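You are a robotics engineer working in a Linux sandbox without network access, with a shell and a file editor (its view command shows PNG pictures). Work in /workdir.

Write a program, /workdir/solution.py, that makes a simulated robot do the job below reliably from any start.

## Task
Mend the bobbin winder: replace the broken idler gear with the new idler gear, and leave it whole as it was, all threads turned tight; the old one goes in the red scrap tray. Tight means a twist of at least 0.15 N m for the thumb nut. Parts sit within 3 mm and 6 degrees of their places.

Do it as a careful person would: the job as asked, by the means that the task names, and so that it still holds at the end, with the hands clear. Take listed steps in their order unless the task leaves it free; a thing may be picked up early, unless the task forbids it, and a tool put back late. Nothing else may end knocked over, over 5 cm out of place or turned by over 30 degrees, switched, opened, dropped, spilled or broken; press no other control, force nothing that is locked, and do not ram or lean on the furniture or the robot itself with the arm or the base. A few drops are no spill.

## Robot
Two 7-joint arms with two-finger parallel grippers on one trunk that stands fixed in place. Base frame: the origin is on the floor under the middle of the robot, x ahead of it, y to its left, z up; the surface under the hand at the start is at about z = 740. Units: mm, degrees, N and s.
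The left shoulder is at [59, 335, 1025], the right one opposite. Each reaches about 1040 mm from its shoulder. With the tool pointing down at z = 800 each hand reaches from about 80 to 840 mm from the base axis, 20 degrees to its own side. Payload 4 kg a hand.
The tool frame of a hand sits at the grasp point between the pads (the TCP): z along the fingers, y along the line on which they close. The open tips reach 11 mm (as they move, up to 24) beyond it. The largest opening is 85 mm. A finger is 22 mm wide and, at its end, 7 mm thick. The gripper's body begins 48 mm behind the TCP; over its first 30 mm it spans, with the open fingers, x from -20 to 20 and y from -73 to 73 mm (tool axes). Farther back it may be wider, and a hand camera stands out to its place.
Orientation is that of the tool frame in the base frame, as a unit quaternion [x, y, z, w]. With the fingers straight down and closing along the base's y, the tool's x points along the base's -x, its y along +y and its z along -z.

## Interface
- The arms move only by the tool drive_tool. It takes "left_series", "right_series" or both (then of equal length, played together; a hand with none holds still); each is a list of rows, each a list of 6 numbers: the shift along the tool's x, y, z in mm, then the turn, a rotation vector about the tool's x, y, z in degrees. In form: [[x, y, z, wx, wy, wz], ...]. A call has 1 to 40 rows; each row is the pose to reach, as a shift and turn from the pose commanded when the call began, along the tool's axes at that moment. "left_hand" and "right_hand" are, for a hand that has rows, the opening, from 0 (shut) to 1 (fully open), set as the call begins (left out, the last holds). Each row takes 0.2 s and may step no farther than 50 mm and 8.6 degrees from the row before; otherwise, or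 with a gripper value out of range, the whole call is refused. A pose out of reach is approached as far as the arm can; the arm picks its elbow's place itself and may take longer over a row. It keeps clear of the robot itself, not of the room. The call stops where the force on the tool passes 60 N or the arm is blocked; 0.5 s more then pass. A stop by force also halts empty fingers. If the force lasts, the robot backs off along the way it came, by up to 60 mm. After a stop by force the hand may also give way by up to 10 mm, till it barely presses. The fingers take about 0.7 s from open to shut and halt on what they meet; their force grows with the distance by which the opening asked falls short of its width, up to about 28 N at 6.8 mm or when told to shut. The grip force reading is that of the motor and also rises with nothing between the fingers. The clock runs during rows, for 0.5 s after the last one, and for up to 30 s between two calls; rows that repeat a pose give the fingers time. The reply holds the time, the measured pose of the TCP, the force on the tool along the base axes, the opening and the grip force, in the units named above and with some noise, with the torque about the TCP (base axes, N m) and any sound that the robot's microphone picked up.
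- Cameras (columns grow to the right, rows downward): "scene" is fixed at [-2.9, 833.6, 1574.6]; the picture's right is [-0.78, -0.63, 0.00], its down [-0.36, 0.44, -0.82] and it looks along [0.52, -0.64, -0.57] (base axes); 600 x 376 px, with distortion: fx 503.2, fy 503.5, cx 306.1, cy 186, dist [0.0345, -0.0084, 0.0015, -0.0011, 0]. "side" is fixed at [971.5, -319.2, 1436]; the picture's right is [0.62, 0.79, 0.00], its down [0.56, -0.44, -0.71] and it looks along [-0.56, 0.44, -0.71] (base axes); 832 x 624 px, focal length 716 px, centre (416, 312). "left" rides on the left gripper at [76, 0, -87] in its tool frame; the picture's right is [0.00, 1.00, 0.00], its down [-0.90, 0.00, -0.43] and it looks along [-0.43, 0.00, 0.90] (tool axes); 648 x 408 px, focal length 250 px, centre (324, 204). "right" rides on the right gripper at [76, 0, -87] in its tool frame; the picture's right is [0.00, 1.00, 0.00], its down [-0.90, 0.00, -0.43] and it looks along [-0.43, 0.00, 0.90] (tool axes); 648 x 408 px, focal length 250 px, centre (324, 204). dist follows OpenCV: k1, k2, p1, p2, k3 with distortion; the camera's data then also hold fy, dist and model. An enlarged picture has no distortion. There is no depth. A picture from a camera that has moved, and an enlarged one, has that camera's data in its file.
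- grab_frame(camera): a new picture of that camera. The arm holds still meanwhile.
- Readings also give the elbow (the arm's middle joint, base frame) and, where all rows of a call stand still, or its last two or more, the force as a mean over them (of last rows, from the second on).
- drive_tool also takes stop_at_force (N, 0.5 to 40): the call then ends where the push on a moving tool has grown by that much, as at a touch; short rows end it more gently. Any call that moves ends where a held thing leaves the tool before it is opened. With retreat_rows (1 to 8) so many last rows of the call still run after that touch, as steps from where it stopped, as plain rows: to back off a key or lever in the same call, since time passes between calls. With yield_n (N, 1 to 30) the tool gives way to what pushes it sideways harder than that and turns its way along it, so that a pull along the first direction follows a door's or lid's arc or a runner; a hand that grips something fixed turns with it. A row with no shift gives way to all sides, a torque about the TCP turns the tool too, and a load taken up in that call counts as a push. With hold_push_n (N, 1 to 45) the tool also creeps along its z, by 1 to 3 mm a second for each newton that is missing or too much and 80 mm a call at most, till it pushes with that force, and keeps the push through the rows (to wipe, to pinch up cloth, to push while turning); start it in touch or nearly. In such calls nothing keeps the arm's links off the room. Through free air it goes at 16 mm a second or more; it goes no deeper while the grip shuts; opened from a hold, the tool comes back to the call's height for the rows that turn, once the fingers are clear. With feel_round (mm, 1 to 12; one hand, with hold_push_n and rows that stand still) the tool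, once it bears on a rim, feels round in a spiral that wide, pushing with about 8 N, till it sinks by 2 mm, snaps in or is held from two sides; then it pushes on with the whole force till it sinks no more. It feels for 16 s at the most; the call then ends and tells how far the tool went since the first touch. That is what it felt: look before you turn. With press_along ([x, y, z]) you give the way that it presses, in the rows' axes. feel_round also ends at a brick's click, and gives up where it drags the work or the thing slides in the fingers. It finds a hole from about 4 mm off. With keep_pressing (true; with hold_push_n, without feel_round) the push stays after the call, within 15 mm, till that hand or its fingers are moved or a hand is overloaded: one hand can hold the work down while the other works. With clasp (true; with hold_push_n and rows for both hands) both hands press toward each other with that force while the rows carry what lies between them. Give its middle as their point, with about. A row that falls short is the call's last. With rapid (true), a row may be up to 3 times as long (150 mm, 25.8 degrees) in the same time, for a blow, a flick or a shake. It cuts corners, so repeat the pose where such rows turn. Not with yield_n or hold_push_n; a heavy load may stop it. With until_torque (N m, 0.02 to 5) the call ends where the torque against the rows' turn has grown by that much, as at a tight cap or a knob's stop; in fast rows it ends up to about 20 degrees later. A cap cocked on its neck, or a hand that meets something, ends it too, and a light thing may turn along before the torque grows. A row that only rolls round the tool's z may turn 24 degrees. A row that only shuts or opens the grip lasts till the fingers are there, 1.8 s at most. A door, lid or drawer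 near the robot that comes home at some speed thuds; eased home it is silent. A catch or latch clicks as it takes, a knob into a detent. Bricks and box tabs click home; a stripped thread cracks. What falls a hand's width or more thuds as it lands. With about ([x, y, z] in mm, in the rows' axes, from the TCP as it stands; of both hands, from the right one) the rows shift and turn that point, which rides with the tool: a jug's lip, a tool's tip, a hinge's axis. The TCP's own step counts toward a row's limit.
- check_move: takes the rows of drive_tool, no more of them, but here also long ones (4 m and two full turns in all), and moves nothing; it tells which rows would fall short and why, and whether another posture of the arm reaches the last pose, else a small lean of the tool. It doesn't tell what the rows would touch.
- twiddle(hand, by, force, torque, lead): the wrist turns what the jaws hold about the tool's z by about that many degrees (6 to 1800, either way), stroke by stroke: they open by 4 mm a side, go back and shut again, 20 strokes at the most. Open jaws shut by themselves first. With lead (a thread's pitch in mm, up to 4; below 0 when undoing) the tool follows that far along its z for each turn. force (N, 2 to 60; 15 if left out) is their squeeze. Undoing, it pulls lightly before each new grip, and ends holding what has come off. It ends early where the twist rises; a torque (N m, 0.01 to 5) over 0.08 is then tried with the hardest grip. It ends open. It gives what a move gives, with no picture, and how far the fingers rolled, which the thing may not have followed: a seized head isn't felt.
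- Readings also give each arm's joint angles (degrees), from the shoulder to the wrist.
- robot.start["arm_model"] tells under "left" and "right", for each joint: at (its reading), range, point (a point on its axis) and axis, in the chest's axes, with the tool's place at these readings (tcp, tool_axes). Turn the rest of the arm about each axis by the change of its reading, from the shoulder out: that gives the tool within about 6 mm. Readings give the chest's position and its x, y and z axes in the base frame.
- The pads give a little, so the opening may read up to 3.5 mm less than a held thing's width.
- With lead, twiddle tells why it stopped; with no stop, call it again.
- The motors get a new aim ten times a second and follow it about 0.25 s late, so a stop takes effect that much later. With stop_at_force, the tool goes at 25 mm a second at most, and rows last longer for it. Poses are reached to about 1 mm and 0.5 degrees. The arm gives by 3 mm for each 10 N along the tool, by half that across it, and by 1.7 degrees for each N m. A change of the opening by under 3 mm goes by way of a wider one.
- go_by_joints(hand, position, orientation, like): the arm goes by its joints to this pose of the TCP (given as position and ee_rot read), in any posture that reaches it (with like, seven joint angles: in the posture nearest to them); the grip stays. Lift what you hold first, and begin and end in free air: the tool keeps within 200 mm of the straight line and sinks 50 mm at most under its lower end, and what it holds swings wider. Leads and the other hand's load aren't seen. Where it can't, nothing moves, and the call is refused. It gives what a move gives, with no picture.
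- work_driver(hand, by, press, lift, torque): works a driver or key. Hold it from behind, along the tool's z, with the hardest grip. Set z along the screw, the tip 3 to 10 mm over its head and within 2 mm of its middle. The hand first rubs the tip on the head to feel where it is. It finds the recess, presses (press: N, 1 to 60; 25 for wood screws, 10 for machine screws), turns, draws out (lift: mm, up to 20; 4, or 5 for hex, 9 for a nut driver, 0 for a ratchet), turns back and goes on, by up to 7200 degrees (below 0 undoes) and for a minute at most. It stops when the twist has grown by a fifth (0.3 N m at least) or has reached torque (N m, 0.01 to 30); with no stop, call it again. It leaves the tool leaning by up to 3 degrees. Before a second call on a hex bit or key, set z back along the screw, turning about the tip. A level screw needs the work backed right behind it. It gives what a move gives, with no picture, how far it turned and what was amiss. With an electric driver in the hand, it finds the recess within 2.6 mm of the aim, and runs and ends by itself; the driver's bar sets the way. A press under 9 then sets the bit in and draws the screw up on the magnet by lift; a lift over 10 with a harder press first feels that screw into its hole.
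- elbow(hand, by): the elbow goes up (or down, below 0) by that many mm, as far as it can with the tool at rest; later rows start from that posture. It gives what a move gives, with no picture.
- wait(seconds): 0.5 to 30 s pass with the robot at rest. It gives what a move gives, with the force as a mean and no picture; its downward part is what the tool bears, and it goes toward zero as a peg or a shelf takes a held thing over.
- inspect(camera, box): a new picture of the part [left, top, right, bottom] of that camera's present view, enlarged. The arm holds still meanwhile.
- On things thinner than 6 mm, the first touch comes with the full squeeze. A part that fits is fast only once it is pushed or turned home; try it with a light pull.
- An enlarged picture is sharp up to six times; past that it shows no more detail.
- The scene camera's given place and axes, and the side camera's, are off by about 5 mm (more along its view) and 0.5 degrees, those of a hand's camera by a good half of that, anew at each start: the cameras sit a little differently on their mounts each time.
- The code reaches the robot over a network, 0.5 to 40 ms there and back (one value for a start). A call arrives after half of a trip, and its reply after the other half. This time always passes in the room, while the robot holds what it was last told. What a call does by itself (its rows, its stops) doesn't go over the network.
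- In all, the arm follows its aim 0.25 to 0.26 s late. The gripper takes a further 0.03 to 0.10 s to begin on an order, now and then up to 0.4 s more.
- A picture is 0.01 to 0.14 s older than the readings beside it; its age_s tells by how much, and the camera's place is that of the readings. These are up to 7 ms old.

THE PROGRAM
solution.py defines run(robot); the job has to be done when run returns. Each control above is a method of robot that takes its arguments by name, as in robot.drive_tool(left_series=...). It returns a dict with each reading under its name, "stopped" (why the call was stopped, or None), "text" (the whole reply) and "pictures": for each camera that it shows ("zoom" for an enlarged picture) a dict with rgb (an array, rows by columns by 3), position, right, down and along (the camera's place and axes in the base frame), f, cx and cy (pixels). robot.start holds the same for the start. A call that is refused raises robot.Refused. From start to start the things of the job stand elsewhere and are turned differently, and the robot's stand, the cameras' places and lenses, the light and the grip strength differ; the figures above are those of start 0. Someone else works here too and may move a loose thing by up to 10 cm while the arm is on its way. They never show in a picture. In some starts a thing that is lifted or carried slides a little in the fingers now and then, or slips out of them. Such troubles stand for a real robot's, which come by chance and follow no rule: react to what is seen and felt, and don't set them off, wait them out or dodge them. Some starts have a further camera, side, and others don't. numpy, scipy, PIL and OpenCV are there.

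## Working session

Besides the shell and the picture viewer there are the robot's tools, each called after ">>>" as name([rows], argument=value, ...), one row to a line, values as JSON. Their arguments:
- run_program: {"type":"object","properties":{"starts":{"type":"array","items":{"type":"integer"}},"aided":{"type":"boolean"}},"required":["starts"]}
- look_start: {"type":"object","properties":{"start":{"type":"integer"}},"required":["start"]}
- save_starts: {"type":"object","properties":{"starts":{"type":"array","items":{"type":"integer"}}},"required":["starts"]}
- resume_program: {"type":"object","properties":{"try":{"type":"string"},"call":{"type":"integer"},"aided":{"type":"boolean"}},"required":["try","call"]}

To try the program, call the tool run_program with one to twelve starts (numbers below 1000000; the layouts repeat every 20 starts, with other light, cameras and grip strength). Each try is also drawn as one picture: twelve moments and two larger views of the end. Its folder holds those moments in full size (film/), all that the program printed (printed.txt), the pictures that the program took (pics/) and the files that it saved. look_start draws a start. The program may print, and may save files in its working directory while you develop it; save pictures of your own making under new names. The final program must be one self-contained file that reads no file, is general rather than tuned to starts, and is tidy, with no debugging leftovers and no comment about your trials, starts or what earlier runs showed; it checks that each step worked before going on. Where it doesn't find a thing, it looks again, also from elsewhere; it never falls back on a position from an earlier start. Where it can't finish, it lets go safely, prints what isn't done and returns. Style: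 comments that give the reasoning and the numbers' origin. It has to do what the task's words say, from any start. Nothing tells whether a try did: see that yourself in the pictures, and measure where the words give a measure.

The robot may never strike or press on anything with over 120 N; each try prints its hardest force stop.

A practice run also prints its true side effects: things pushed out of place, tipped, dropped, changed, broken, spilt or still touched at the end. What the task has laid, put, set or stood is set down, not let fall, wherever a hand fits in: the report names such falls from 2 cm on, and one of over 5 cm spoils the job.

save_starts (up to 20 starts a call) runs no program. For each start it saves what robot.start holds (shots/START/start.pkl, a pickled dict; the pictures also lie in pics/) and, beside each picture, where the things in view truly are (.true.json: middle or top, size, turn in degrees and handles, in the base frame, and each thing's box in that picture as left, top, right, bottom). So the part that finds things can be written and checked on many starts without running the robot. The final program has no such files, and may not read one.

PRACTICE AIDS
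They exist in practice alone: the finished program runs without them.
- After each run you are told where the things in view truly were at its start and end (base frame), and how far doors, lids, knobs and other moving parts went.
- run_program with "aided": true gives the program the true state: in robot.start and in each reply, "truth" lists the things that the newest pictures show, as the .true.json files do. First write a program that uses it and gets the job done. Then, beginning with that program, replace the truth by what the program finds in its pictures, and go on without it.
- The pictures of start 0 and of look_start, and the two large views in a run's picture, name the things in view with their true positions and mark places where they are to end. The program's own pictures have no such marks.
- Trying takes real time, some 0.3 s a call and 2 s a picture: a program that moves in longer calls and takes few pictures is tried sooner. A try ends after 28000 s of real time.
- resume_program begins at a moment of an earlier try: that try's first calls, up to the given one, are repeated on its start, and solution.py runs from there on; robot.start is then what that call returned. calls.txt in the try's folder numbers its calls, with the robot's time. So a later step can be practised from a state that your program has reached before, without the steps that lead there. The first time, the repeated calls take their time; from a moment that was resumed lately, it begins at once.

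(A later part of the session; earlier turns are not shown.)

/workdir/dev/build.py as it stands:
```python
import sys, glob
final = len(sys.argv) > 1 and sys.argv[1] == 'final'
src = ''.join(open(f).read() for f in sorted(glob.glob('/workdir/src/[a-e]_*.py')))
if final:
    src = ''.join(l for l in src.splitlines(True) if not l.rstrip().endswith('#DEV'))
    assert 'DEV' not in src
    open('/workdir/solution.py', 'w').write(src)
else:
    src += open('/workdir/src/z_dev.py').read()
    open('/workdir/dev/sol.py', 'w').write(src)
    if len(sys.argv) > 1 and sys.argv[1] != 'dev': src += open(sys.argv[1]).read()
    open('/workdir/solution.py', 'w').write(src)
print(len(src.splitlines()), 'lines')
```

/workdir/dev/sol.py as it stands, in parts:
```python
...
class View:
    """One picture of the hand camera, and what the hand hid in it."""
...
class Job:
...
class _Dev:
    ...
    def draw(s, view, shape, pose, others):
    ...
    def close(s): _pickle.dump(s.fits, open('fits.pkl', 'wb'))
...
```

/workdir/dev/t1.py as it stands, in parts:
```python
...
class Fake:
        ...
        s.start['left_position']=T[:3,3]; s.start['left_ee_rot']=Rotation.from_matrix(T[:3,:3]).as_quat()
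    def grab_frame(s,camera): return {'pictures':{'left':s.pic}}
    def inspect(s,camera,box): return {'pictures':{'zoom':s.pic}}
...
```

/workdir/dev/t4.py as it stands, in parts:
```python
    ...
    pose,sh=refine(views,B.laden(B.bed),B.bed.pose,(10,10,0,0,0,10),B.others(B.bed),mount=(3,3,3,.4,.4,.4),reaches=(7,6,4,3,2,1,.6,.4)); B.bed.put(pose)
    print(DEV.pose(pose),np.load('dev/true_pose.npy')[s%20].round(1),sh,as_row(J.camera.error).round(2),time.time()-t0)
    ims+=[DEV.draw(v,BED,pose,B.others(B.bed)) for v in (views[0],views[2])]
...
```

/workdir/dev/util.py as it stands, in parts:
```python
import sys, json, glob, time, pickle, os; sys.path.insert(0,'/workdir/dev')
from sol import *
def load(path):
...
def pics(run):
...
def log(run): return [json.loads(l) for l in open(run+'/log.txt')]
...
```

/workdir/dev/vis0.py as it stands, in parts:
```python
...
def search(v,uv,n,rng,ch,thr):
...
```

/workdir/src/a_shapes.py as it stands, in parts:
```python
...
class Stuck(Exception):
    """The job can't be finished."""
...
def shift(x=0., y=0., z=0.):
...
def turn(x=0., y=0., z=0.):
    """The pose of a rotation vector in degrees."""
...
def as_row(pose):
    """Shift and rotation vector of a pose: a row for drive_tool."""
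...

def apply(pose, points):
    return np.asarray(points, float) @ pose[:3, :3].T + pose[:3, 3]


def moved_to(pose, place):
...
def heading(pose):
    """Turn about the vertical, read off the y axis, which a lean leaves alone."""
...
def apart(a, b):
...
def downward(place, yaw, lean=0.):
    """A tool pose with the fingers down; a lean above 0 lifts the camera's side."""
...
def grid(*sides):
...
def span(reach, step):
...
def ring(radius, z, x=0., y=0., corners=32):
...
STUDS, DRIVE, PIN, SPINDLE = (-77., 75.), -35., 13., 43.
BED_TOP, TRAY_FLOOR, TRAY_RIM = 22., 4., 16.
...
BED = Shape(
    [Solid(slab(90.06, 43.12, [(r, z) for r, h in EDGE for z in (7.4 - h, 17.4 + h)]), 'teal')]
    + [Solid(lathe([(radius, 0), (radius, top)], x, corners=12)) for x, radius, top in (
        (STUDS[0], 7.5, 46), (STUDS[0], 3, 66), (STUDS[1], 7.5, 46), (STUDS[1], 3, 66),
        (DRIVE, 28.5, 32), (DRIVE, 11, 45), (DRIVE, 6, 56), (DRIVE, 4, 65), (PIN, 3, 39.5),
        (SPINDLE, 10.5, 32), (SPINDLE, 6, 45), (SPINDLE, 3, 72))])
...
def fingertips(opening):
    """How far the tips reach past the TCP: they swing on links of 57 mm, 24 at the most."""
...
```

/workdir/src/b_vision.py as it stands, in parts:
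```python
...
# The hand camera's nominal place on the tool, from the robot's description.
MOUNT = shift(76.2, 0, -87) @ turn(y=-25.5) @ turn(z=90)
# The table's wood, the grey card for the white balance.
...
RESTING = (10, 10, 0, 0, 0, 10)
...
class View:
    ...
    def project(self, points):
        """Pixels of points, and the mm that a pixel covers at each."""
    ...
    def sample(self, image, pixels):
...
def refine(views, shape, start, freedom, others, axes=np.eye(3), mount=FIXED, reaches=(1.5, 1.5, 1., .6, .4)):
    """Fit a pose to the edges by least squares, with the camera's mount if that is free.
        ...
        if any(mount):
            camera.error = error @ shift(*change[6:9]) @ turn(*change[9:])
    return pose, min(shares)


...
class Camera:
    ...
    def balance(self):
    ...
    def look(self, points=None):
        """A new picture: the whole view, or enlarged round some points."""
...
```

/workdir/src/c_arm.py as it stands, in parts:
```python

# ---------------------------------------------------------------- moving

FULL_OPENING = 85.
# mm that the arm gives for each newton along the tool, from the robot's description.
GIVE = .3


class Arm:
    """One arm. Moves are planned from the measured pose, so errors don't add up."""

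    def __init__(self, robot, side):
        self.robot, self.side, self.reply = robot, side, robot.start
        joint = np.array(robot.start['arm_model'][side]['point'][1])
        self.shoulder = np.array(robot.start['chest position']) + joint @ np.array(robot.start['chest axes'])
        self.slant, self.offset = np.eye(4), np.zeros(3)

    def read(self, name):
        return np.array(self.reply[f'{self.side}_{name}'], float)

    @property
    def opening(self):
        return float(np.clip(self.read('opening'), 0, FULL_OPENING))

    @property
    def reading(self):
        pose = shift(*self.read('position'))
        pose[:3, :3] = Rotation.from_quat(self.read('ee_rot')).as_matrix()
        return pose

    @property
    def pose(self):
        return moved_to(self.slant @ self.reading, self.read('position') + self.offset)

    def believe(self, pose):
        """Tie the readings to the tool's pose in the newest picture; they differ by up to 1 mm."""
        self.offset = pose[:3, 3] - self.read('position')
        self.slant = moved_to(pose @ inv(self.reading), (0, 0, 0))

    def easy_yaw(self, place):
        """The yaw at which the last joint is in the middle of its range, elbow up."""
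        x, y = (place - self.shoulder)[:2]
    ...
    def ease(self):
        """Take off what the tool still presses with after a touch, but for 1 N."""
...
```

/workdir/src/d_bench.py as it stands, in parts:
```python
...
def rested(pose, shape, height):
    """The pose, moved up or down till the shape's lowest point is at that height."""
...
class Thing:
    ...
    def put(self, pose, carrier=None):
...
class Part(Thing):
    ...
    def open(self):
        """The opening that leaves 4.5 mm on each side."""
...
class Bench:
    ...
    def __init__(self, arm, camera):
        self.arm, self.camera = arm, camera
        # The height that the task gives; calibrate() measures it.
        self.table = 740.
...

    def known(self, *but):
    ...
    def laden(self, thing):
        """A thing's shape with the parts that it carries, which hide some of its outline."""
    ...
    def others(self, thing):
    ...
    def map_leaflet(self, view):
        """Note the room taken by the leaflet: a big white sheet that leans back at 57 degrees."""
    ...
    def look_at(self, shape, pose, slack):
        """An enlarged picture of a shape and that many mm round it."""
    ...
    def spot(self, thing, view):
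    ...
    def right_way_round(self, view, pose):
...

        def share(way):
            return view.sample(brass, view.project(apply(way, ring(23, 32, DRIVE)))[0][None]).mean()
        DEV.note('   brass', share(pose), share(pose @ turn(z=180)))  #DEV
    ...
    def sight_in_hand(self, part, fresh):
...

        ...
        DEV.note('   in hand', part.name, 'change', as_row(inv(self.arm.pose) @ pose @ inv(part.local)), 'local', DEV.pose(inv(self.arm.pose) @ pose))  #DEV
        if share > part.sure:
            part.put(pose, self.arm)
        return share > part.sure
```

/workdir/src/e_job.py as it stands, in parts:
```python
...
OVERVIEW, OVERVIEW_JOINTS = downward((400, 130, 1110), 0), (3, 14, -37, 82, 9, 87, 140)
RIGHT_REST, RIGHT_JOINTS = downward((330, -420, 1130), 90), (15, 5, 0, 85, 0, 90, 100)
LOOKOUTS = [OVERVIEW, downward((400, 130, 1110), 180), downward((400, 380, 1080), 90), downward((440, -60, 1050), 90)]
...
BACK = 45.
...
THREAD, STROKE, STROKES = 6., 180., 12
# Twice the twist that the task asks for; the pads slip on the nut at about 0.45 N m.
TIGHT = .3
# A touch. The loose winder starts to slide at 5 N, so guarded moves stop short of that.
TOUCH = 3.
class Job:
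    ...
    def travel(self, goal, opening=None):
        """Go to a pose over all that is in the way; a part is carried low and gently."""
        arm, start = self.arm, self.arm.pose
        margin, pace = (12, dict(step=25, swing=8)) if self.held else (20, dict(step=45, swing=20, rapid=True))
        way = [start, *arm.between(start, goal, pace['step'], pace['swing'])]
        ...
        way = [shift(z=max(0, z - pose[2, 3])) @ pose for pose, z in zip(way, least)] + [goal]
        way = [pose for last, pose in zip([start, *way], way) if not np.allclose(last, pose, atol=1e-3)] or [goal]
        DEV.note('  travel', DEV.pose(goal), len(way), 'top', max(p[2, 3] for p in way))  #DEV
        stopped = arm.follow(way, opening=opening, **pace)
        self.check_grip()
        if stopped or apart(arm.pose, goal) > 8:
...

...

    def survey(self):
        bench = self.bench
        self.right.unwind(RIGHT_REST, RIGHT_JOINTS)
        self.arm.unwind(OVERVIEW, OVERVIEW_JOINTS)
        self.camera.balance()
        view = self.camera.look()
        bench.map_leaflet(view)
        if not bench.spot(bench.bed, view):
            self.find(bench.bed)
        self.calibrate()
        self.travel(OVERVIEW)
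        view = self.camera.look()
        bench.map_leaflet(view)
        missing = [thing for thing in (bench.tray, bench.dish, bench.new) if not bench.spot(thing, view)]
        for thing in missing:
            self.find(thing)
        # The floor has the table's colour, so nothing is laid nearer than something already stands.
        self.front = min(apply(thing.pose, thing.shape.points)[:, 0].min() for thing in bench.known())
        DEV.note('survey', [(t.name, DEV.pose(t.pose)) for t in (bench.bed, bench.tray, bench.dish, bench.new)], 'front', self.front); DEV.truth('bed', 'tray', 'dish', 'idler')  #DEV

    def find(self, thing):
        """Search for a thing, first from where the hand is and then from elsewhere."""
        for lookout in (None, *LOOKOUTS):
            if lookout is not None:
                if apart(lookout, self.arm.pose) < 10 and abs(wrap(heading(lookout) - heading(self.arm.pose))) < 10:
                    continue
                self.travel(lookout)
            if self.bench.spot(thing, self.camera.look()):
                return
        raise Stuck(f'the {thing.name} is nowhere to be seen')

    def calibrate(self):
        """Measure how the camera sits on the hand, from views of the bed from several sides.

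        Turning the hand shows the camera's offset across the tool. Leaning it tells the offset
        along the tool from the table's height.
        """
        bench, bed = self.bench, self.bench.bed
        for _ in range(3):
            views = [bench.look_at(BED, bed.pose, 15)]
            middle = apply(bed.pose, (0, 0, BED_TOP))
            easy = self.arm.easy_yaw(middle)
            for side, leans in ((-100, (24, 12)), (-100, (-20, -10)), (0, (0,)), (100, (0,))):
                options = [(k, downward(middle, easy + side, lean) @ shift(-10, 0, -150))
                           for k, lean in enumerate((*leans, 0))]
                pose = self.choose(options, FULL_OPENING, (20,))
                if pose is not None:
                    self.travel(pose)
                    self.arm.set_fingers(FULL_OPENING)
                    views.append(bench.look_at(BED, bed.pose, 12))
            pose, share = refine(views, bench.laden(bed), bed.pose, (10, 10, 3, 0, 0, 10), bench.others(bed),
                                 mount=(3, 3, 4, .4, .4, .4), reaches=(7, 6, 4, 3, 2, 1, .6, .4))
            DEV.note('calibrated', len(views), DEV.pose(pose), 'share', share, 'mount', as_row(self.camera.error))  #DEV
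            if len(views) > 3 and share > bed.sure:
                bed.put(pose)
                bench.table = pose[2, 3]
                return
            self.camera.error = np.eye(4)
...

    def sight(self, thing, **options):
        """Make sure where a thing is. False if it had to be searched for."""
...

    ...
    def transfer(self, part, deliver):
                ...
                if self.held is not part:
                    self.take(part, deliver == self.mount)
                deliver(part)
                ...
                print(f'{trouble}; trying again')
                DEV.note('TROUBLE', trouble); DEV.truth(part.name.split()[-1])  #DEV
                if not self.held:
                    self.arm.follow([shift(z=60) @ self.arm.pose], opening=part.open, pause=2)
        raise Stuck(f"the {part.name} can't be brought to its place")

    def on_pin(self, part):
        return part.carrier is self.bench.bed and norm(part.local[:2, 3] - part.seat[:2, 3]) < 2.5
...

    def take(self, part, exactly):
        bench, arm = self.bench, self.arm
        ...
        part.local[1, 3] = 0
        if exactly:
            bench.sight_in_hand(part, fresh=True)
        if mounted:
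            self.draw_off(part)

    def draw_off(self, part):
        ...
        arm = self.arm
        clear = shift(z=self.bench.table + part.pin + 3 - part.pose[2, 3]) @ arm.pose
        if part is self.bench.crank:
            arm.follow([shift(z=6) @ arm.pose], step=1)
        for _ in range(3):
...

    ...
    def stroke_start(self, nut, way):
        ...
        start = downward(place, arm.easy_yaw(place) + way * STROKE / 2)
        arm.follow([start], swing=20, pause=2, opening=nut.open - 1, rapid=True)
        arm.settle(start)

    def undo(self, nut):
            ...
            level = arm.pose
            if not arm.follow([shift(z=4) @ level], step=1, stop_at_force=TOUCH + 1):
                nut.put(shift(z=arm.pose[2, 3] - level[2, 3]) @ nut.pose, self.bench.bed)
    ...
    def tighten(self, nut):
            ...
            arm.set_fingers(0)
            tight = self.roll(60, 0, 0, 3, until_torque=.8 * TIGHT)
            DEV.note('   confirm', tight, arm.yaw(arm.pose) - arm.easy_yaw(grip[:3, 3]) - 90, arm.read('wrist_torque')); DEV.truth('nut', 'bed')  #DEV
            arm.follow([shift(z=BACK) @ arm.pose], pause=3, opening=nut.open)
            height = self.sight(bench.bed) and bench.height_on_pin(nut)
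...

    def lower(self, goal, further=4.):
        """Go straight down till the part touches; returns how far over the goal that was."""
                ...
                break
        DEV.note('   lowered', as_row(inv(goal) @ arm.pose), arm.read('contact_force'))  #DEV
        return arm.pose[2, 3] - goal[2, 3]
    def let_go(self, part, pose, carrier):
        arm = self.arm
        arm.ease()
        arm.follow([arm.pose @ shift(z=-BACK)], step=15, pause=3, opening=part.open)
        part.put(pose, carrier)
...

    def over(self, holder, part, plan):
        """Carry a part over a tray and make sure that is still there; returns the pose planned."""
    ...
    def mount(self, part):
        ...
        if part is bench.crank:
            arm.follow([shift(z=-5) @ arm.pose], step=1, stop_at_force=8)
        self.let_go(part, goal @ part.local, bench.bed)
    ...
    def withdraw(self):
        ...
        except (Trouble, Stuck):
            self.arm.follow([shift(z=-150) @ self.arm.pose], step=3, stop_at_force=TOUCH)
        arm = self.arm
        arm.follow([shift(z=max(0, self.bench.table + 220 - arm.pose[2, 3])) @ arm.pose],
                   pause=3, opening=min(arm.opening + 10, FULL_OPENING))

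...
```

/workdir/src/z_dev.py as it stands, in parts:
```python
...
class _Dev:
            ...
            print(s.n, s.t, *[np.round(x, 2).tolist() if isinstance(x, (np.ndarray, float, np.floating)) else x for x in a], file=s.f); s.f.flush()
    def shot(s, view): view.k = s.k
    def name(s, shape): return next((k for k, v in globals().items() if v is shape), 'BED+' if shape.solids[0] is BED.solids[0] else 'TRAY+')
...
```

```bash
cd /workdir && python3 - <<'E'
import re
def sub(path, old, new, count=1):
    s=open(path).read(); assert s.count(old)>=1, (path, old); 
    if count==1: assert s.count(old)==1, (path, old, s.count(old))
    open(path,'w').write(s.replace(old,new))

open('src/c_arm.py','w').write('''

# ---------------------------------------------------------------- moving

FULL_OPENING = 85.


class Arm:
    """One arm. Rows count from the pose last commanded, so that is kept track of as the aim."""

    def __init__(self, robot, side):
        self.robot, self.side, self.reply = robot, side, robot.start
        joint = np.array(robot.start['arm_model'][side]['point'][1])
        self.shoulder = np.array(robot.start['chest position']) + joint @ np.array(robot.start['chest axes'])
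        self.offset = np.zeros(3)
        self.aim = self.pose

    def read(self, name):
        return np.array(self.reply[f'{self.side}_{name}'], float)

    @property
    def opening(self):
        return float(np.clip(self.read('opening'), 0, FULL_OPENING))

    @property
    def pose(self):
        pose = shift(*self.read('position') + self.offset)
        pose[:3, :3] = Rotation.from_quat(self.read('ee_rot')).as_matrix()
        return pose

    def believe(self, pose):
        """Tie the readings to the tool's place in the newest picture; they differ by some 0.3 mm."""
        change = (pose - self.pose)[:3, 3]
        self.offset, self.aim = self.offset + change, shift(*change) @ self.aim

    def trust(self, share):
        """Move the aim by a share toward the measured pose, so that a lasting error is made up for."""
        self.aim = self.aim @ as_pose(share * as_row(inv(self.aim) @ self.pose))

    def easy_yaw(self, place):
        """The yaw at which the last joint is in the middle of its range, elbow up."""
        x, y = (place - self.shoulder)[:2]
        return 172 + 1.15 * math.degrees(math.atan2(y, x))

    def yaw(self, pose):
        """A pose's yaw, counted so that turning to it never crosses the last joint's stop."""
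        easy = self.easy_yaw(pose[:3, 3])
        return easy + wrap(heading(pose) - easy)

    def reaches(self, pose):
        """The wrist lies 310 behind the TCP; the arm's links of 421 and 314 span 243 to 735."""
        stretch = norm(apply(pose, (0, 0, -310)) - self.shoulder)
        return 290 < stretch < 708 and abs(self.yaw(pose) - self.easy_yaw(pose[:3, 3])) < 155

    def between(self, start, end, step, swing):
        """Poses from start (left out) to end, at most step mm and swing degrees apart."""
        yaw = self.yaw(end) - self.yaw(start)
        rest = as_row(inv(start) @ turn(z=-yaw) @ end)[3:]
        count = math.ceil(max(apart(start, end) / step, (abs(yaw) + norm(rest)) / swing, 1))
        return [moved_to(turn(z=yaw * t) @ start @ turn(*rest * t), start[:3, 3] * (1 - t) + end[:3, 3] * t)
                for t in np.arange(1, count + 1) / count]

    def drive(self, rows, opening=None, **options):
        """One call of drive_tool; returns why it stopped, or None."""
        rows = np.asarray(rows, float)
        options[f'{self.side}_series'] = rows.tolist()
        if opening is not None:
            options[f'{self.side}_hand'] = opening / FULL_OPENING
        self.reply = self.robot.drive_tool(**options)
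        self.aim = self.aim @ as_pose(rows[-1])
        DEV.err(self)  #DEV
        # A stop or a push leaves the commanded pose where the tool got to.
        reset = self.reply['stopped'] or 'hold_push_n' in options or apart(self.aim, self.pose) > 8
        self.trust(1 if reset else .25)
        return self.reply['stopped']

    def follow(self, poses, step=40., swing=8., pause=0, **options):
        """Go through the poses, after that many still rows; returns why it stopped, or None."""
        way = [self.aim] * pause
        for start, end in zip([self.aim, *poses], poses):
            way += self.between(start, end, step, swing)
        for first in range(0, len(way), 40):
            back = inv(self.aim)
            stopped = self.drive([as_row(back @ pose) for pose in way[first:first + 40]], **options)
            if stopped:
                return stopped
        return None

    def rise(self, height, **options):
        """Go straight up, or down if below 0; returns why it stopped, or None."""
        return self.follow([shift(z=height) @ self.aim], **options)

    def settle(self, goal):
        """Nudge the tool onto a pose. The joints move in steps, which leave it about 1 mm off."""
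        for _ in range(3):
            if norm(as_row(inv(self.pose) @ goal)[:2]) < .55:
                break
            self.trust(.5)
            self.follow([goal])
        DEV.note('   settled', _, as_row(inv(self.pose) @ goal))  #DEV

    def set_fingers(self, opening):
        self.drive([np.zeros(6)] * 2, opening)

    def unwind(self, goal, joints):
        """Go to a pose high in free air in a known posture, whatever posture the arm is in."""
        try:
            self.reply = self.robot.go_by_joints(
                hand=self.side, position=goal[:3, 3].tolist(), like=list(joints),
                orientation=Rotation.from_matrix(goal[:3, :3]).as_quat().tolist())
            self.aim = self.pose
        except self.robot.Refused:
            DEV.note('go_by_joints refused')  #DEV
            self.follow([moved_to(self.aim, goal[:3, 3])])
        DEV.note('unwound', self.side, self.read('position'), self.read('joint angles'))  #DEV
''')
sub('src/a_shapes.py','''def apply(pose, points):''','''def as_pose(row):
    return shift(*row[:3]) @ turn(*row[3:])


def apply(pose, points):''')
sub('src/b_vision.py','shift(76.2, 0, -87) @','shift(76.2, 0, -87.5) @')
sub('src/b_vision.py','camera.error = error @ shift(*change[6:9]) @ turn(*change[9:])','camera.error = error @ as_pose(change[6:])')
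sub('src/z_dev.py','''    def shot(s, view)''','''    def err(s, arm):
        if not arm.reply['stopped'] and apart(arm.aim, arm.pose) > 2.8: s.note('      aim error', (arm.pose - arm.aim)[:3, 3])
    def shot(s, view)''')

J='src/e_job.py'
sub(J,"downward((330, -420, 1130), 90), (15, 5, 0, 85, 0, 90, 100)","downward((330, -420, 1130), -90), (-17, 10, 0, 92, 0, 80, 100)")
sub(J,'''# Twice the twist that the task asks for; the pads slip on the nut at about 0.45 N m.
TIGHT = .3''','''# Well over the 0.15 N m that the task asks for, and under what makes the pads slip on a nut.
TIGHT = .27''')
sub(J,"arm, start = self.arm, self.arm.pose\n","arm, start = self.arm, self.arm.aim\n")
sub(J,'''atol=1e-3)] or [goal]
''','''atol=1e-3)]
''')
sub(J,"len(way), 'top', max(p[2, 3] for p in way))","len(way), 'top', max(p[2, 3] for p in way + [goal]))")
sub(J,"        stopped = arm.follow(way, opening=opening, **pace)\n","        # Two still rows let the arm come to rest.\n        stopped = arm.follow([*way, goal, goal], opening=opening, **pace)\n")
s=open(J).read()
a=s.index("    def survey(self):"); b=s.index("    def find(self, thing):")
s=s[:a]+'''    def survey(self):
        """Find the things, measure the table's height and the camera's mount, and find them better."""
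        self.right.unwind(RIGHT_REST, RIGHT_JOINTS)
        self.arm.unwind(OVERVIEW, OVERVIEW_JOINTS)
        self.camera.balance()
        self.scan()
        self.touch_table()
        self.calibrate()
        self.travel(OVERVIEW)
        self.scan()

    def scan(self):
        bench = self.bench
        view = self.camera.look()
        bench.map_leaflet(view)
        missing = [thing for thing in (bench.bed, bench.tray, bench.dish, bench.new) if not bench.spot(thing, view)]
        for thing in missing:
            self.find(thing)
        # The floor has the table's colour, so nothing is laid nearer than something already stands.
        self.front = min(apply(thing.pose, thing.shape.points)[:, 0].min() for thing in bench.known())
        DEV.note('survey', [(t.name, DEV.pose(t.pose)) for t in (bench.bed, bench.tray, bench.dish, bench.new)], 'front', self.front); DEV.truth('bed', 'tray', 'dish', 'idler')  #DEV

    def places_near(self, here):
        """Places on the table round a point, with a cost that grows with the distance."""
        return [(.2 * norm(place - here), place) for place in grid(span(240, 20), span(240, 20)) + here
                if place[0] > self.front + 25]

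    def touch_table(self):
        """Feel the table's height with the shut fingertips, on a bare spot near the winder."""
        arm, bench = self.arm, self.bench
        spots = [(cost, (*place, bench.table + fingertips(0))) for cost, place in self.places_near(bench.bed.pose[:2, 3])]
        pose = self.choose([(cost, downward(spot, arm.easy_yaw(spot) - 100)) for cost, spot in spots], 0, (30, 20))
        if pose is None:
            return
        self.travel(shift(z=20) @ pose, 0)
        if not arm.rise(-40, step=2, stop_at_force=TOUCH):
            raise Stuck("the table isn't felt at its height")
        bench.table = arm.pose[2, 3] - fingertips(0)
        DEV.note('table', bench.table)  #DEV
        for thing in (bench.bed, bench.tray, bench.dish, bench.new):
            thing.put(rested(thing.pose, thing.shape, bench.table))

'''+s[b:]
a=s.index("    def calibrate(self):"); b=s.index("    def sight(self")
s=s[:a]+'''    def calibrate(self):
        """Measure how the camera sits on the hand, from views of the bed with the hand turned three ways."""
        bench, bed = self.bench, self.bench.bed
        for _ in range(3):
            middle, views = apply(bed.pose, (0, 0, BED_TOP)), []
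            for side in (-110, 0, 110):
                yaw = self.arm.easy_yaw(middle) + side
                pose = self.choose([(height, downward(middle, yaw + more) @ shift(-10, 0, -height))
                                    for height in (150, 120, 180) for more in (0, -20, 20)], FULL_OPENING, (20,))
                if pose is not None:
                    self.travel(pose, FULL_OPENING)
                    views.append(bench.look_at(BED, bed.pose, 12))
            if len(views) > 1:
                # The mount is off by some 3 mm and 0.3 degrees, says the robot's description.
                pose, share = refine(views, bench.laden(bed), bed.pose, RESTING, bench.others(bed),
                                     mount=(3, 3, 4, .3, .3, .3), reaches=(7, 6, 4, 3, 2, 1, .6, .4))
                DEV.note('calibrated', len(views), DEV.pose(pose), 'share', share, 'mount', as_row(self.camera.error))  #DEV
                if share > bed.sure:
                    bed.put(pose)
                    return
            self.camera.error = np.eye(4)
            self.travel(OVERVIEW)
            self.find(bed)
        raise Stuck("the camera's mount can't be measured")

'''+s[b:]
open(J,'w').write(s)
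sub(J,"self.arm.follow([shift(z=60) @ self.arm.pose], opening=part.open, pause=2)","self.arm.rise(60, opening=part.open, pause=2)")
sub(J,"self.take(part, deliver == self.mount)","self.take(part)")
sub(J,"def take(self, part, exactly):","def take(self, part):")
sub(J,"""        if exactly:
            bench.sight_in_hand(part, fresh=True)
""","""        bench.sight_in_hand(part, fresh=True)
""")
sub(J,"""        clear = shift(z=self.bench.table + part.pin + 3 - part.pose[2, 3]) @ arm.pose
        if part is self.bench.crank:
            arm.follow([shift(z=6) @ arm.pose], step=1)""","""        clear = shift(z=self.bench.table + part.pin + 3 - part.pose[2, 3]) @ arm.aim
        if part is self.bench.crank:
            arm.rise(6, step=1)""")
sub(J,"arm.follow([start], swing=20, pause=2, opening=nut.open - 1, rapid=True)","arm.follow([start, start], swing=20, pause=2, opening=nut.open - 1, rapid=True)")
sub(J,"if not arm.follow([shift(z=4) @ level], step=1, stop_at_force=TOUCH + 1):","if not arm.rise(4, step=1, stop_at_force=TOUCH + 1):")
sub(J,"until_torque=.8 * TIGHT)","until_torque=.75 * TIGHT)")
sub(J,"arm.follow([shift(z=BACK) @ arm.pose], pause=3, opening=nut.open)","arm.rise(BACK, pause=3, opening=nut.open)")
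s=open(J).read()
a=s.index("    def lower(self"); b=s.index("    def over(self")
s=s[:a]+'''    def lower(self, goal):
        """Go straight down till the part touches; returns how far over the goal that was."""
        self.arm.follow([shift(z=-4) @ goal], step=2, stop_at_force=TOUCH)
        self.check_grip()
        DEV.note('   lowered', (self.arm.pose - goal)[:3, 3])  #DEV
        return self.arm.pose[2, 3] - goal[2, 3]

    def let_go(self, part, pose, carrier):
        self.arm.follow([self.arm.aim @ shift(z=-BACK)] * 2, step=15, pause=3, opening=part.open)
        part.put(pose, carrier)

    def set_down(self, part, goal, carrier=None):
        """Set a part down with the tool at the goal, and see where it has come to lie."""
        self.travel(shift(z=14) @ goal)
        self.bench.sight_in_hand(part, fresh=False)  #DEV
        self.lower(goal)
        pose = goal @ part.local
        lowest = apply(pose, part.shape.points)[:, 2].min()
        self.let_go(part, rested(moved_to(turn(z=heading(pose)) @ part.rest, pose[:3, 3]), part.shape, lowest), carrier)
        self.sight(part)
        DEV.note('  set down', part.name, DEV.pose(part.pose)); DEV.truth(part.name.split()[-1])  #DEV

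    def park(self, part):
        """Lay a part on the nearest bit of table with room to spare."""
        options = []
        for angle in range(0, 360, 45):
            lying = rested(turn(z=heading(part.pose) + angle) @ part.rest, part.shape, self.bench.table)
            for cost, place in self.places_near(part.pose[:2, 3]):
                pose = shift(*place) @ lying @ inv(part.local)
                options.append((cost + self.swing(pose), pose))
        pose = self.choose(options, part.open, (24, 12))
        if pose is None:
            raise Stuck(f'there is no room to lay the {part.name} down')
        self.set_down(part, pose)

'''+s[b:]
open(J,'w').write(s)
sub(J,"                arm.ease()\n","")
sub(J,"as_row(inv(goal) @ arm.pose), arm.read('contact_force'))","(arm.pose - goal)[:3, 3], arm.reply['text'][-200:].split('\\n')[-1])")
sub(J,"arm.follow([shift(z=-5) @ arm.pose], step=1, stop_at_force=8)","arm.rise(-5, step=1, stop_at_force=8)")
sub(J,"self.arm.follow([shift(z=-150) @ self.arm.pose], step=3, stop_at_force=TOUCH)","self.arm.rise(-150, step=3, stop_at_force=TOUCH)")
sub(J,"""        arm.follow([shift(z=max(0, self.bench.table + 220 - arm.pose[2, 3])) @ arm.pose],
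                   pause=3, opening=min(arm.opening + 10, FULL_OPENING))""","""        arm.rise(max(0, self.bench.table + 220 - arm.pose[2, 3]), pause=3, opening=min(arm.opening + 10, FULL_OPENING))""")
B='src/d_bench.py'
sub(B,"# The height that the task gives; calibrate() measures it.","# The rough height that the task gives, till it is felt.")
sub(B,"""        def share(way):
            return view.sample(brass, view.project(apply(way, ring(23, 32, DRIVE)))[0][None]).mean()""","""        # Its outer half, where the other end has only the bare bed.
        face = np.vstack([ring(radius, 32, DRIVE) for radius in (20, 24)])
        face = face[face[:, 0] < DRIVE - 5]

        def share(way):
            return view.sample(brass, view.project(apply(way, face))[0][None]).mean()""")
sub(B,"""        if share > part.sure:
            part.put(pose, self.arm)
        return share > part.sure""","""        DEV.truth(part.name.split()[-1])  #DEV
        # A change too small to tell from a fit's own scatter is left out.
        change = as_row(inv(part.pose) @ pose)
        if share > part.sure and (fresh or norm(change[:3]) > 1.8 or norm(change[3:]) > 2.5):
            part.put(pose, self.arm)
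        return share > part.sure""")
E
python3 dev/build.py && cat > dev/sm.py <<'E'
"""summary of runs: python3 dev/sm.py 013 [pattern]"""
import sys, glob, re
pat=sys.argv[2] if len(sys.argv)>2 else r'table \d|calibrated|TROUBLE|STOPPED|CRASH|felt|END'
for d in sorted(glob.glob(f'/workdir/runs/{sys.argv[1]}*')):
    print('==',d.split('/')[-1]); step=''
    try: L=open(d+'/notes.txt').read().splitlines()
    except OSError: continue
    for l in L:
        if 'STEP' in l: step=l.split('STEP')[1]
        if re.search(pat,l): print(re.sub(r'\s+',' ',l)[:int(sys.argv[3]) if len(sys.argv)>3 else 130], '@'+step if re.search('TROUBLE|STOPPED|felt',l) else '')
E
```

```text
1371 lines
```

```bash
cd /workdir && nproc && free -g | head -2 && cat > dev/x2.py <<'E'


def run(robot):
    robot = DEV.wrap(robot)
    job = Job(robot)
    try:
        job.survey()
        job.take(job.bench.crank)
    except Exception:
        import traceback; DEV.note('CRASH', traceback.format_exc()); print('CRASH')
    DEV.close()
E
python3 dev/build.py dev/x2.py
```

```text
2
               total        used        free      shared  buff/cache   available
Mem:               3           0           3           0           0           3
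1382 lines
```

>>> run_program(starts=[0,31,24,39], aided=true)

```text
start 0: the program ran to its end; ended at 39 s after 33 calls; force stops 0; side effects: winder crank is still touched; picture: runs/013_start0/film.png
truly, at the start (base frame, mm): bobbin winder bed middle [549.0, 115.0, 773.0], turned -105.0 degrees; drive gear middle [558.0, 149.0, 784.0], turned -105.0 degrees; spindle gear middle [537.0, 74.0, 787.0], turned -105.0 degrees; idler gear middle [410.0, 50.0, 751.0], turned -7.0 degrees; bridge plate middle [549.0, 116.0, 790.0], turned -105.0 degrees; thumb nut middle [569.0, 189.0, 802.0], turned -105.0 degrees; thumb nut middle [529.0, 43.0, 802.0], turned -105.0 degrees; crank middle [542.0, 153.0, 820.0], turned -105.0 degrees; broken idler gear middle [545.0, 103.0, 773.0], turned -105.0 degrees; red scrap tray top [585.0, -157.0, 744.0], turned 100.0 degrees; spares dish middle [533.0, 362.0, 748.0], turned -101.0 degrees; scrap tray middle [585.0, -157.0, 748.0], turned -80.0 degrees; bobbin winder leaflet middle [782.0, 143.0, 873.0], turned -86.0 degrees
truly, at the end (base frame, mm): bobbin winder bed middle [549.0, 115.0, 773.0], turned -105.0 degrees; drive gear middle [558.0, 149.0, 784.0], turned -105.0 degrees; spindle gear middle [537.0, 74.0, 787.0], turned -105.0 degrees; idler gear middle [410.0, 50.0, 751.0], turned -7.0 degrees; bridge plate middle [549.0, 116.0, 790.0], turned -105.0 degrees; thumb nut middle [569.0, 189.0, 802.0], turned -105.0 degrees; thumb nut middle [529.0, 43.0, 802.0], turned -105.0 degrees; crank middle [542.0, 153.0, 832.0], turned -105.0 degrees; broken idler gear middle [545.0, 103.0, 773.0], turned -105.0 degrees; red scrap tray top [585.0, -157.0, 744.0], turned 100.0 degrees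; bobbin winder leaflet middle [782.0, 143.0, 873.0], turned -86.0 degrees; spares dish middle [533.0, 362.0, 748.0], turned -101.0 degrees; scrap tray middle [585.0, -157.0, 748.0], turned -80.0 degrees

start 31: the program ran to its end; ended at 42 s after 35 calls; force stops 0; side effects: winder crank is still touched; picture: runs/013_start31/film.png
truly, at the start (base frame, mm): bobbin winder bed middle [659.0, 59.0, 773.0], turned -102.0 degrees; drive gear middle [666.0, 94.0, 784.0], turned -102.0 degrees; spindle gear middle [650.0, 17.0, 787.0], turned -102.0 degrees; idler gear middle [508.0, 85.0, 751.0], turned 151.0 degrees; bridge plate middle [659.0, 60.0, 790.0], turned -102.0 degrees; thumb nut middle [674.0, 135.0, 802.0], turned -102.0 degrees; thumb nut middle [643.0, -14.0, 802.0], turned -102.0 degrees; crank middle [649.0, 97.0, 820.0], turned -102.0 degrees; broken idler gear middle [656.0, 47.0, 773.0], turned -102.0 degrees; red scrap tray top [447.0, -92.0, 744.0], turned -42.0 degrees; spares dish middle [583.0, 279.0, 748.0], turned -72.0 degrees; scrap tray middle [447.0, -92.0, 748.0], turned 138.0 degrees; bobbin winder leaflet middle [852.0, 60.0, 873.0], turned -92.0 degrees
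truly, at the end (base frame, mm): bobbin winder bed middle [659.0, 59.0, 773.0], turned -102.0 degrees; drive gear middle [666.0, 93.0, 784.0], turned -102.0 degrees; spindle gear middle [650.0, 17.0, 787.0], turned -102.0 degrees; idler gear middle [508.0, 85.0, 751.0], turned 151.0 degrees; bridge plate middle [659.0, 60.0, 790.0], turned -102.0 degrees; thumb nut middle [674.0, 135.0, 802.0], turned -102.0 degrees; thumb nut middle [643.0, -14.0, 802.0], turned -102.0 degrees; crank middle [650.0, 97.0, 832.0], turned -102.0 degrees; broken idler gear middle [656.0, 47.0, 773.0], turned -102.0 degrees; red scrap tray top [447.0, -92.0, 744.0], turned -42.0 degrees; bobbin winder leaflet middle [852.0, 60.0, 873.0], turned -92.0 degrees; spares dish middle [583.0, 279.0, 748.0], turned -72.0 degrees; scrap tray middle [447.0, -92.0, 748.0], turned 138.0 degrees

start 24: the program ran to its end; ended at 40 s after 35 calls; force stops 0; side effects: winder crank is still touched; picture: runs/013_start24/film.png
truly, at the start (base frame, mm): bobbin winder bed middle [350.0, 113.0, 773.0], turned -142.0 degrees; drive gear middle [378.0, 134.0, 784.0], turned -142.0 degrees; spindle gear middle [316.0, 86.0, 787.0], turned -142.0 degrees; idler gear middle [499.0, 288.0, 751.0], turned 85.0 degrees; bridge plate middle [351.0, 113.0, 790.0], turned -142.0 degrees; thumb nut middle [411.0, 160.0, 802.0], turned -142.0 degrees; thumb nut middle [291.0, 67.0, 802.0], turned -142.0 degrees; crank middle [368.0, 148.0, 820.0], turned -142.0 degrees; broken idler gear middle [340.0, 105.0, 773.0], turned -142.0 degrees; red scrap tray top [495.0, -71.0, 744.0], turned 101.0 degrees; scrap tray middle [495.0, -71.0, 748.0], turned -79.0 degrees; bobbin winder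 leaflet middle [681.0, 180.0, 873.0], turned -95.0 degrees; spares dish middle [421.0, 419.0, 748.0], turned -97.0 degrees
truly, at the end (base frame, mm): bobbin winder bed middle [350.0, 113.0, 773.0], turned -142.0 degrees; drive gear middle [378.0, 134.0, 784.0], turned -142.0 degrees; spindle gear middle [316.0, 86.0, 787.0], turned -142.0 degrees; idler gear middle [499.0, 288.0, 751.0], turned 85.0 degrees; bridge plate middle [351.0, 113.0, 790.0], turned -142.0 degrees; thumb nut middle [411.0, 160.0, 802.0], turned -142.0 degrees; thumb nut middle [291.0, 67.0, 802.0], turned -142.0 degrees; crank middle [367.0, 147.0, 832.0], turned -142.0 degrees; broken idler gear middle [340.0, 105.0, 773.0], turned -142.0 degrees; red scrap tray top [495.0, -71.0, 744.0], turned 101.0 degrees; scrap tray middle [495.0, -71.0, 748.0], turned -79.0 degrees; bobbin winder leaflet middle [681.0, 180.0, 873.0], turned -95.0 degrees; spares dish middle [421.0, 419.0, 748.0], turned -97.0 degrees

start 39: the program ran to its end; ended at 41 s after 33 calls; force stops 0; side effects: winder crank is still touched; picture: runs/013_start39/film.png
truly, at the start (base frame, mm): bobbin winder bed middle [535.0, 119.0, 773.0], turned -128.0 degrees; drive gear middle [556.0, 147.0, 784.0], turned -128.0 degrees; spindle gear middle [509.0, 85.0, 787.0], turned -128.0 degrees; idler gear middle [372.0, 272.0, 751.0], turned 10.0 degrees; bridge plate middle [536.0, 120.0, 790.0], turned -128.0 degrees; thumb nut middle [582.0, 180.0, 802.0], turned -128.0 degrees; thumb nut middle [489.0, 60.0, 802.0], turned -128.0 degrees; crank middle [543.0, 157.0, 820.0], turned -128.0 degrees; broken idler gear middle [527.0, 109.0, 773.0], turned -128.0 degrees; red scrap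 tray top [532.0, -81.0, 744.0], turned -56.0 degrees; spares dish middle [504.0, 306.0, 748.0], turned -91.0 degrees; scrap tray middle [532.0, -81.0, 748.0], turned 124.0 degrees; bobbin winder leaflet middle [800.0, 60.0, 873.0], turned -95.0 degrees
truly, at the end (base frame, mm): bobbin winder bed middle [535.0, 119.0, 773.0], turned -128.0 degrees; drive gear middle [557.0, 147.0, 784.0], turned -128.0 degrees; spindle gear middle [509.0, 85.0, 787.0], turned -128.0 degrees; idler gear middle [372.0, 272.0, 751.0], turned 10.0 degrees; bridge plate middle [536.0, 120.0, 790.0], turned -128.0 degrees; thumb nut middle [582.0, 180.0, 802.0], turned -128.0 degrees; thumb nut middle [489.0, 60.0, 802.0], turned -128.0 degrees; crank middle [543.0, 157.0, 831.0], turned -128.0 degrees; broken idler gear middle [527.0, 109.0, 773.0], turned -128.0 degrees; red scrap tray top [532.0, -81.0, 744.0], turned -56.0 degrees; spares dish middle [504.0, 306.0, 748.0], turned -91.0 degrees; scrap tray middle [532.0, -81.0, 748.0], turned 124.0 degrees; bobbin winder leaflet middle [800.0, 60.0, 873.0], turned -95.0 degrees
```

```bash
cd /workdir; python3 dev/sm.py 013 'table \d|calibrated|TROUBLE|STOPPED|CRASH|unwound|brass|aim error|settled|in hand|BED' 150
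```

```text
== 013_start0
1 2.6 unwound right [330.3, -420.0, 1129.7] [-24.9, -4.0, -5.5, 94.9, -0.5, 88.9, 109.4] 
2 4.3 unwound left [399.4, 129.4, 1110.0] [3.5, 14.0, -35.6, 81.4, 8.1, 87.2, 141.3] 
5 4.3 fit 1 BED+ pic 3 (552.0 113.0 741.8 | 74.6 t0.0) score 0.77 d [22.9, -3.74, 1.78] 
5 4.3 brass 0.0 0.07999999821186066 
10 12.9 table 740.82 
16 20.2 calibrated 3 (548.7 115.6 740.8 | -105.4 t0.0) share 0.55 mount [0.21, -2.59, -0.13, -0.16, 0.3, 0.11] 
19 24.6 fit 5 BED+ pic 11 (550.4 115.9 741.5 | 74.5 t0.0) score 0.77 d [17.76, 0.5, 0.64] 
19 24.6 brass 0.0 0.10000000149011612 
24 30.1 fit 9 BED+ pic 15 (549.3 115.6 740.8 | -105.6 t0.0) score 0.80 d [-1.09, -0.28, 0.0] 
29 35.3 settled 2 [0.62, -0.01, 0.32, 0.13, 0.1, -0.04] 
31 36.4 in hand crank change [-0.5, -0.45, 0.03, 0.01, 0.12, -0.44] local (-0.7 -0.5 29.7 | -90.5 t179.7) 
32 38.3 aim error [-0.39, -0.29, -3.92] 
== 013_start24
1 2.5 unwound right [330.2, -420.1, 1130.0] [-27.7, -4.1, -8.0, 94.9, -0.7, 88.8, 109.7] 
2 5.1 unwound left [399.8, 130.0, 1109.9] [2.4, 14.3, -37.3, 81.3, 8.9, 87.4, 140.5] 
5 5.1 fit 1 BED+ pic 3 (346.9 111.8 745.2 | 37.7 t0.0) score 0.98 d [5.25, 4.34, 5.19] 
5 5.1 brass 0.0 0.18000000715255737 
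11 11.4 aim error [0.54, -3.45, 1.4] 
12 14.4 table 740.7 
18 21.4 calibrated 3 (349.6 112.9 740.7 | -142.3 t0.0) share 0.57 mount [2.49, -1.43, 5.45, -0.26, -0.17, -0.12] 
19 25.8 aim error [-0.45, -3.08, 0.27] 
21 25.8 fit 6 BED+ pic 13 (350.2 113.0 741.0 | 37.7 t0.0) score 0.98 d [5.18, 4.54, 0.34] 
21 25.8 brass 0.0 0.23999999463558197 
26 31.0 fit 10 BED+ pic 17 (348.7 113.9 740.7 | -142.3 t0.0) score 0.66 d [-1.54, 0.85, 0.0] 
31 36.2 settled 2 [1.19, 0.61, 0.68, 0.21, -0.36, -0.1] 
33 37.3 in hand crank change [-0.14, -0.21, -0.01, -0.03, -0.01, -0.11] local (1.1 -0.2 31.3 | -90.2 t179.6) 
== 013_start31
1 3.1 unwound right [330.1, -420.2, 1130.0] [-36.0, -3.9, -15.9, 94.6, -0.9, 89.0, 110.1] 
2 4.5 unwound left [399.4, 129.7, 1110.0] [2.3, 14.2, -37.3, 81.4, 8.6, 87.2, 140.9] 
5 4.5 fit 1 BED+ pic 3 (661.0 57.5 745.2 | 78.1 t0.0) score 0.63 d [19.52, -1.04, 5.23] 
5 4.5 brass 0.0 0.5400000214576721 
11 13.4 table 740.23 
17 21.1 calibrated 3 (658.6 59.8 740.2 | -102.0 t0.0) share 0.77 mount [-0.68, -2.94, 5.61, -0.05, 0.24, 0.07] 
20 25.9 fit 6 BED+ pic 12 (660.0 59.3 740.9 | 77.9 t0.0) score 0.72 d [23.01, -1.59, 0.68] 
20 25.9 brass 0.0 0.46000000834465027 
26 32.0 fit 11 BED+ pic 17 (658.9 59.4 740.2 | -101.9 t0.0) score 0.69 d [-1.08, 0.09, 0.0] 
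31 37.3 settled 2 [-0.16, 0.23, 0.15, 0.35, 0.08, 0.12] 
33 38.4 in hand crank change [-0.15, -0.38, 0.02, -0.01, 0.11, 0.13] local (-0.1 -0.4 29.0 | -89.8 t179.6) 
34 40.4 aim error [-0.48, -0.39, -4.12] 
== 013_start39
1 3.1 unwound right [329.6, -419.9, 1129.9] [-30.4, -3.9, -10.9, 94.8, -0.5, 89.0, 109.5] 
2 5.8 unwound left [399.9, 129.3, 1110.2] [2.7, 14.3, -37.0, 81.2, 8.8, 87.4, 140.7] 
5 5.8 fit 1 BED+ pic 3 (535.5 115.5 743.8 | 52.0 t0.0) score 0.80 d [13.14, 2.7, 3.82] 
5 5.8 brass 0.0 0.11999999731779099 
10 14.5 table 739.89 
16 21.7 calibrated 3 (534.7 119.6 739.9 | -127.9 t0.0) share 0.65 mount [3.13, -1.85, 4.39, -0.08, 0.02, -0.06] 
19 26.2 fit 5 BED+ pic 11 (536.1 118.8 739.9 | 52.0 t0.0) score 0.81 d [14.51, 2.59, 0.0] 
19 26.2 brass 0.0 0.09000000357627869 
25 31.8 fit 10 BED+ pic 16 (535.1 119.1 739.9 | -127.9 t0.0) score 0.94 d [-1.09, 0.29, 0.0] 
29 36.3 settled 2 [-0.43, 0.17, 0.16, -0.04, -0.11, 0.05] 
31 37.6 in hand crank change [-0.46, 0.28, 0.02, 0.0, 0.08, -0.03] local (-1.0 0.3 29.4 | -90.0 t179.4) 
```

```bash
cd /workdir && python3 dev/lg.py runs/013_start0 30 34 left "bobbin winder bed" | cut -c1-260; python3 dev/lg.py runs/013_start24 32 36 left "bobbin winder bed" | cut -c1-260; cat > dev/t5.py <<'E'
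import sys; sys.path.insert(0,'/workdir/dev')
from util import *
from t1 import Fake
ims=[]
for s in (0,24,31,39):
    run=f'runs/013_start{s}'; F=pics(run); L=[d for d in log(run) if d['call'] in ('inspect','grab_frame')]
    notes=open(run+'/notes.txt').read().splitlines()
    n=int([l for l in notes if 'calibrated' in l][0].split()[0]); table=float([l for l in notes if ' table ' in l][0].split()[-1])
    ks=[k for k,d in enumerate(L) if d['n']<=n][-3:]
    J=Job(Fake(load(F[0]))); B=J.bench; J.camera.balance(); B.table=table
    tp=np.load('dev/true_pose.npy')[s%20]
    B.bed.put(shift(tp[0]+2,tp[1]-1,table)@turn(z=tp[2]))
    views=[View(load(F[k]),J.camera,85) for k in ks]
    pose,sh=refine(views,B.laden(B.bed),B.bed.pose,RESTING,B.others(B.bed),mount=(3,3,4,.3,.3,.3),reaches=(7,6,4,3,2,1,.6,.4)); B.bed.put(pose)
    print(DEV.pose(pose),tp.round(1),sh,as_row(J.camera.error).round(2))
    ims+=[DEV.draw(v,B.laden(B.bed),pose,B.others(B.bed)) for v in views]
cv2.imwrite('v/m.jpg',np.vstack([np.hstack(ims[r:r+3]) for r in range(0,9,3)]))
E
python3 dev/t5.py
```

```text
30 36.4 [559.1, 149.4, 826.2] 164 [44, 48, 42, 87, -36, 59, 24] [-1.5, 0.0, 2.6] 0.0 21.8 27.6  [([549.0, 115.0, 773.0], 0)]
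31 inspect
32 38.3 [558.3, 148.8, 827.8] 164 [44, 48, 42, 87, -36, 59, 24] [2.2, 0.1, -7.5] 0.01 21.8 28.0  [([549.0, 115.0, 773.0], 0)]
33 39.4 [558.7, 148.7, 838.0] 164 [44, 47, 43, 87, -35, 60, 23] [0.2, 0.6, -0.1] -0.03 21.8 27.9 ['heard: pop'] [([549.0, 115.0, 773.0], 0)]
32 37.3 [376.3, 136.8, 826.0] 127 [52, 29, 28, 120, -24, 36, 46] [0.2, 1.1, 0.4] 0.01 21.8 35.1  [([350.0, 113.0, 773.0], 0)]
33 inspect
34 39.3 [376.4, 136.0, 831.8] 127 [52, 29, 29, 119, -23, 37, 45] [-0.2, -0.1, -0.9] -0.02 21.8 34.7 ['heard: pop'] [([350.0, 113.0, 773.0], 0)]
35 40.4 [375.6, 136.5, 838.7] 127 [53, 28, 29, 119, -22, 38, 44] [0.1, 0.2, 0.2] 0.03 21.8 35.3  [([350.0, 113.0, 773.0], 0)]
(548.7 115.6 740.8 | -105.4 t0.0) [ 548.8  115.1 -105.3] 0.5515873015873016 [ 0.2  -2.58 -0.13 -0.16  0.3   0.11]
(349.6 112.9 740.7 | -142.3 t0.0) [ 350.3  113.1 -142.2] 0.5657370517928287 [ 2.49 -1.42  5.45 -0.26 -0.17 -0.12]
(658.6 59.8 740.2 | -102.0 t0.0) [ 658.7   59.4 -101.7] 0.756 [-0.68 -2.94  5.62 -0.05  0.24  0.06]
(534.7 119.6 739.9 | -127.9 t0.0) [ 535.1  119.1 -127.7] 0.648 [ 3.15 -1.85  4.4  -0.08  0.01 -0.06]
```

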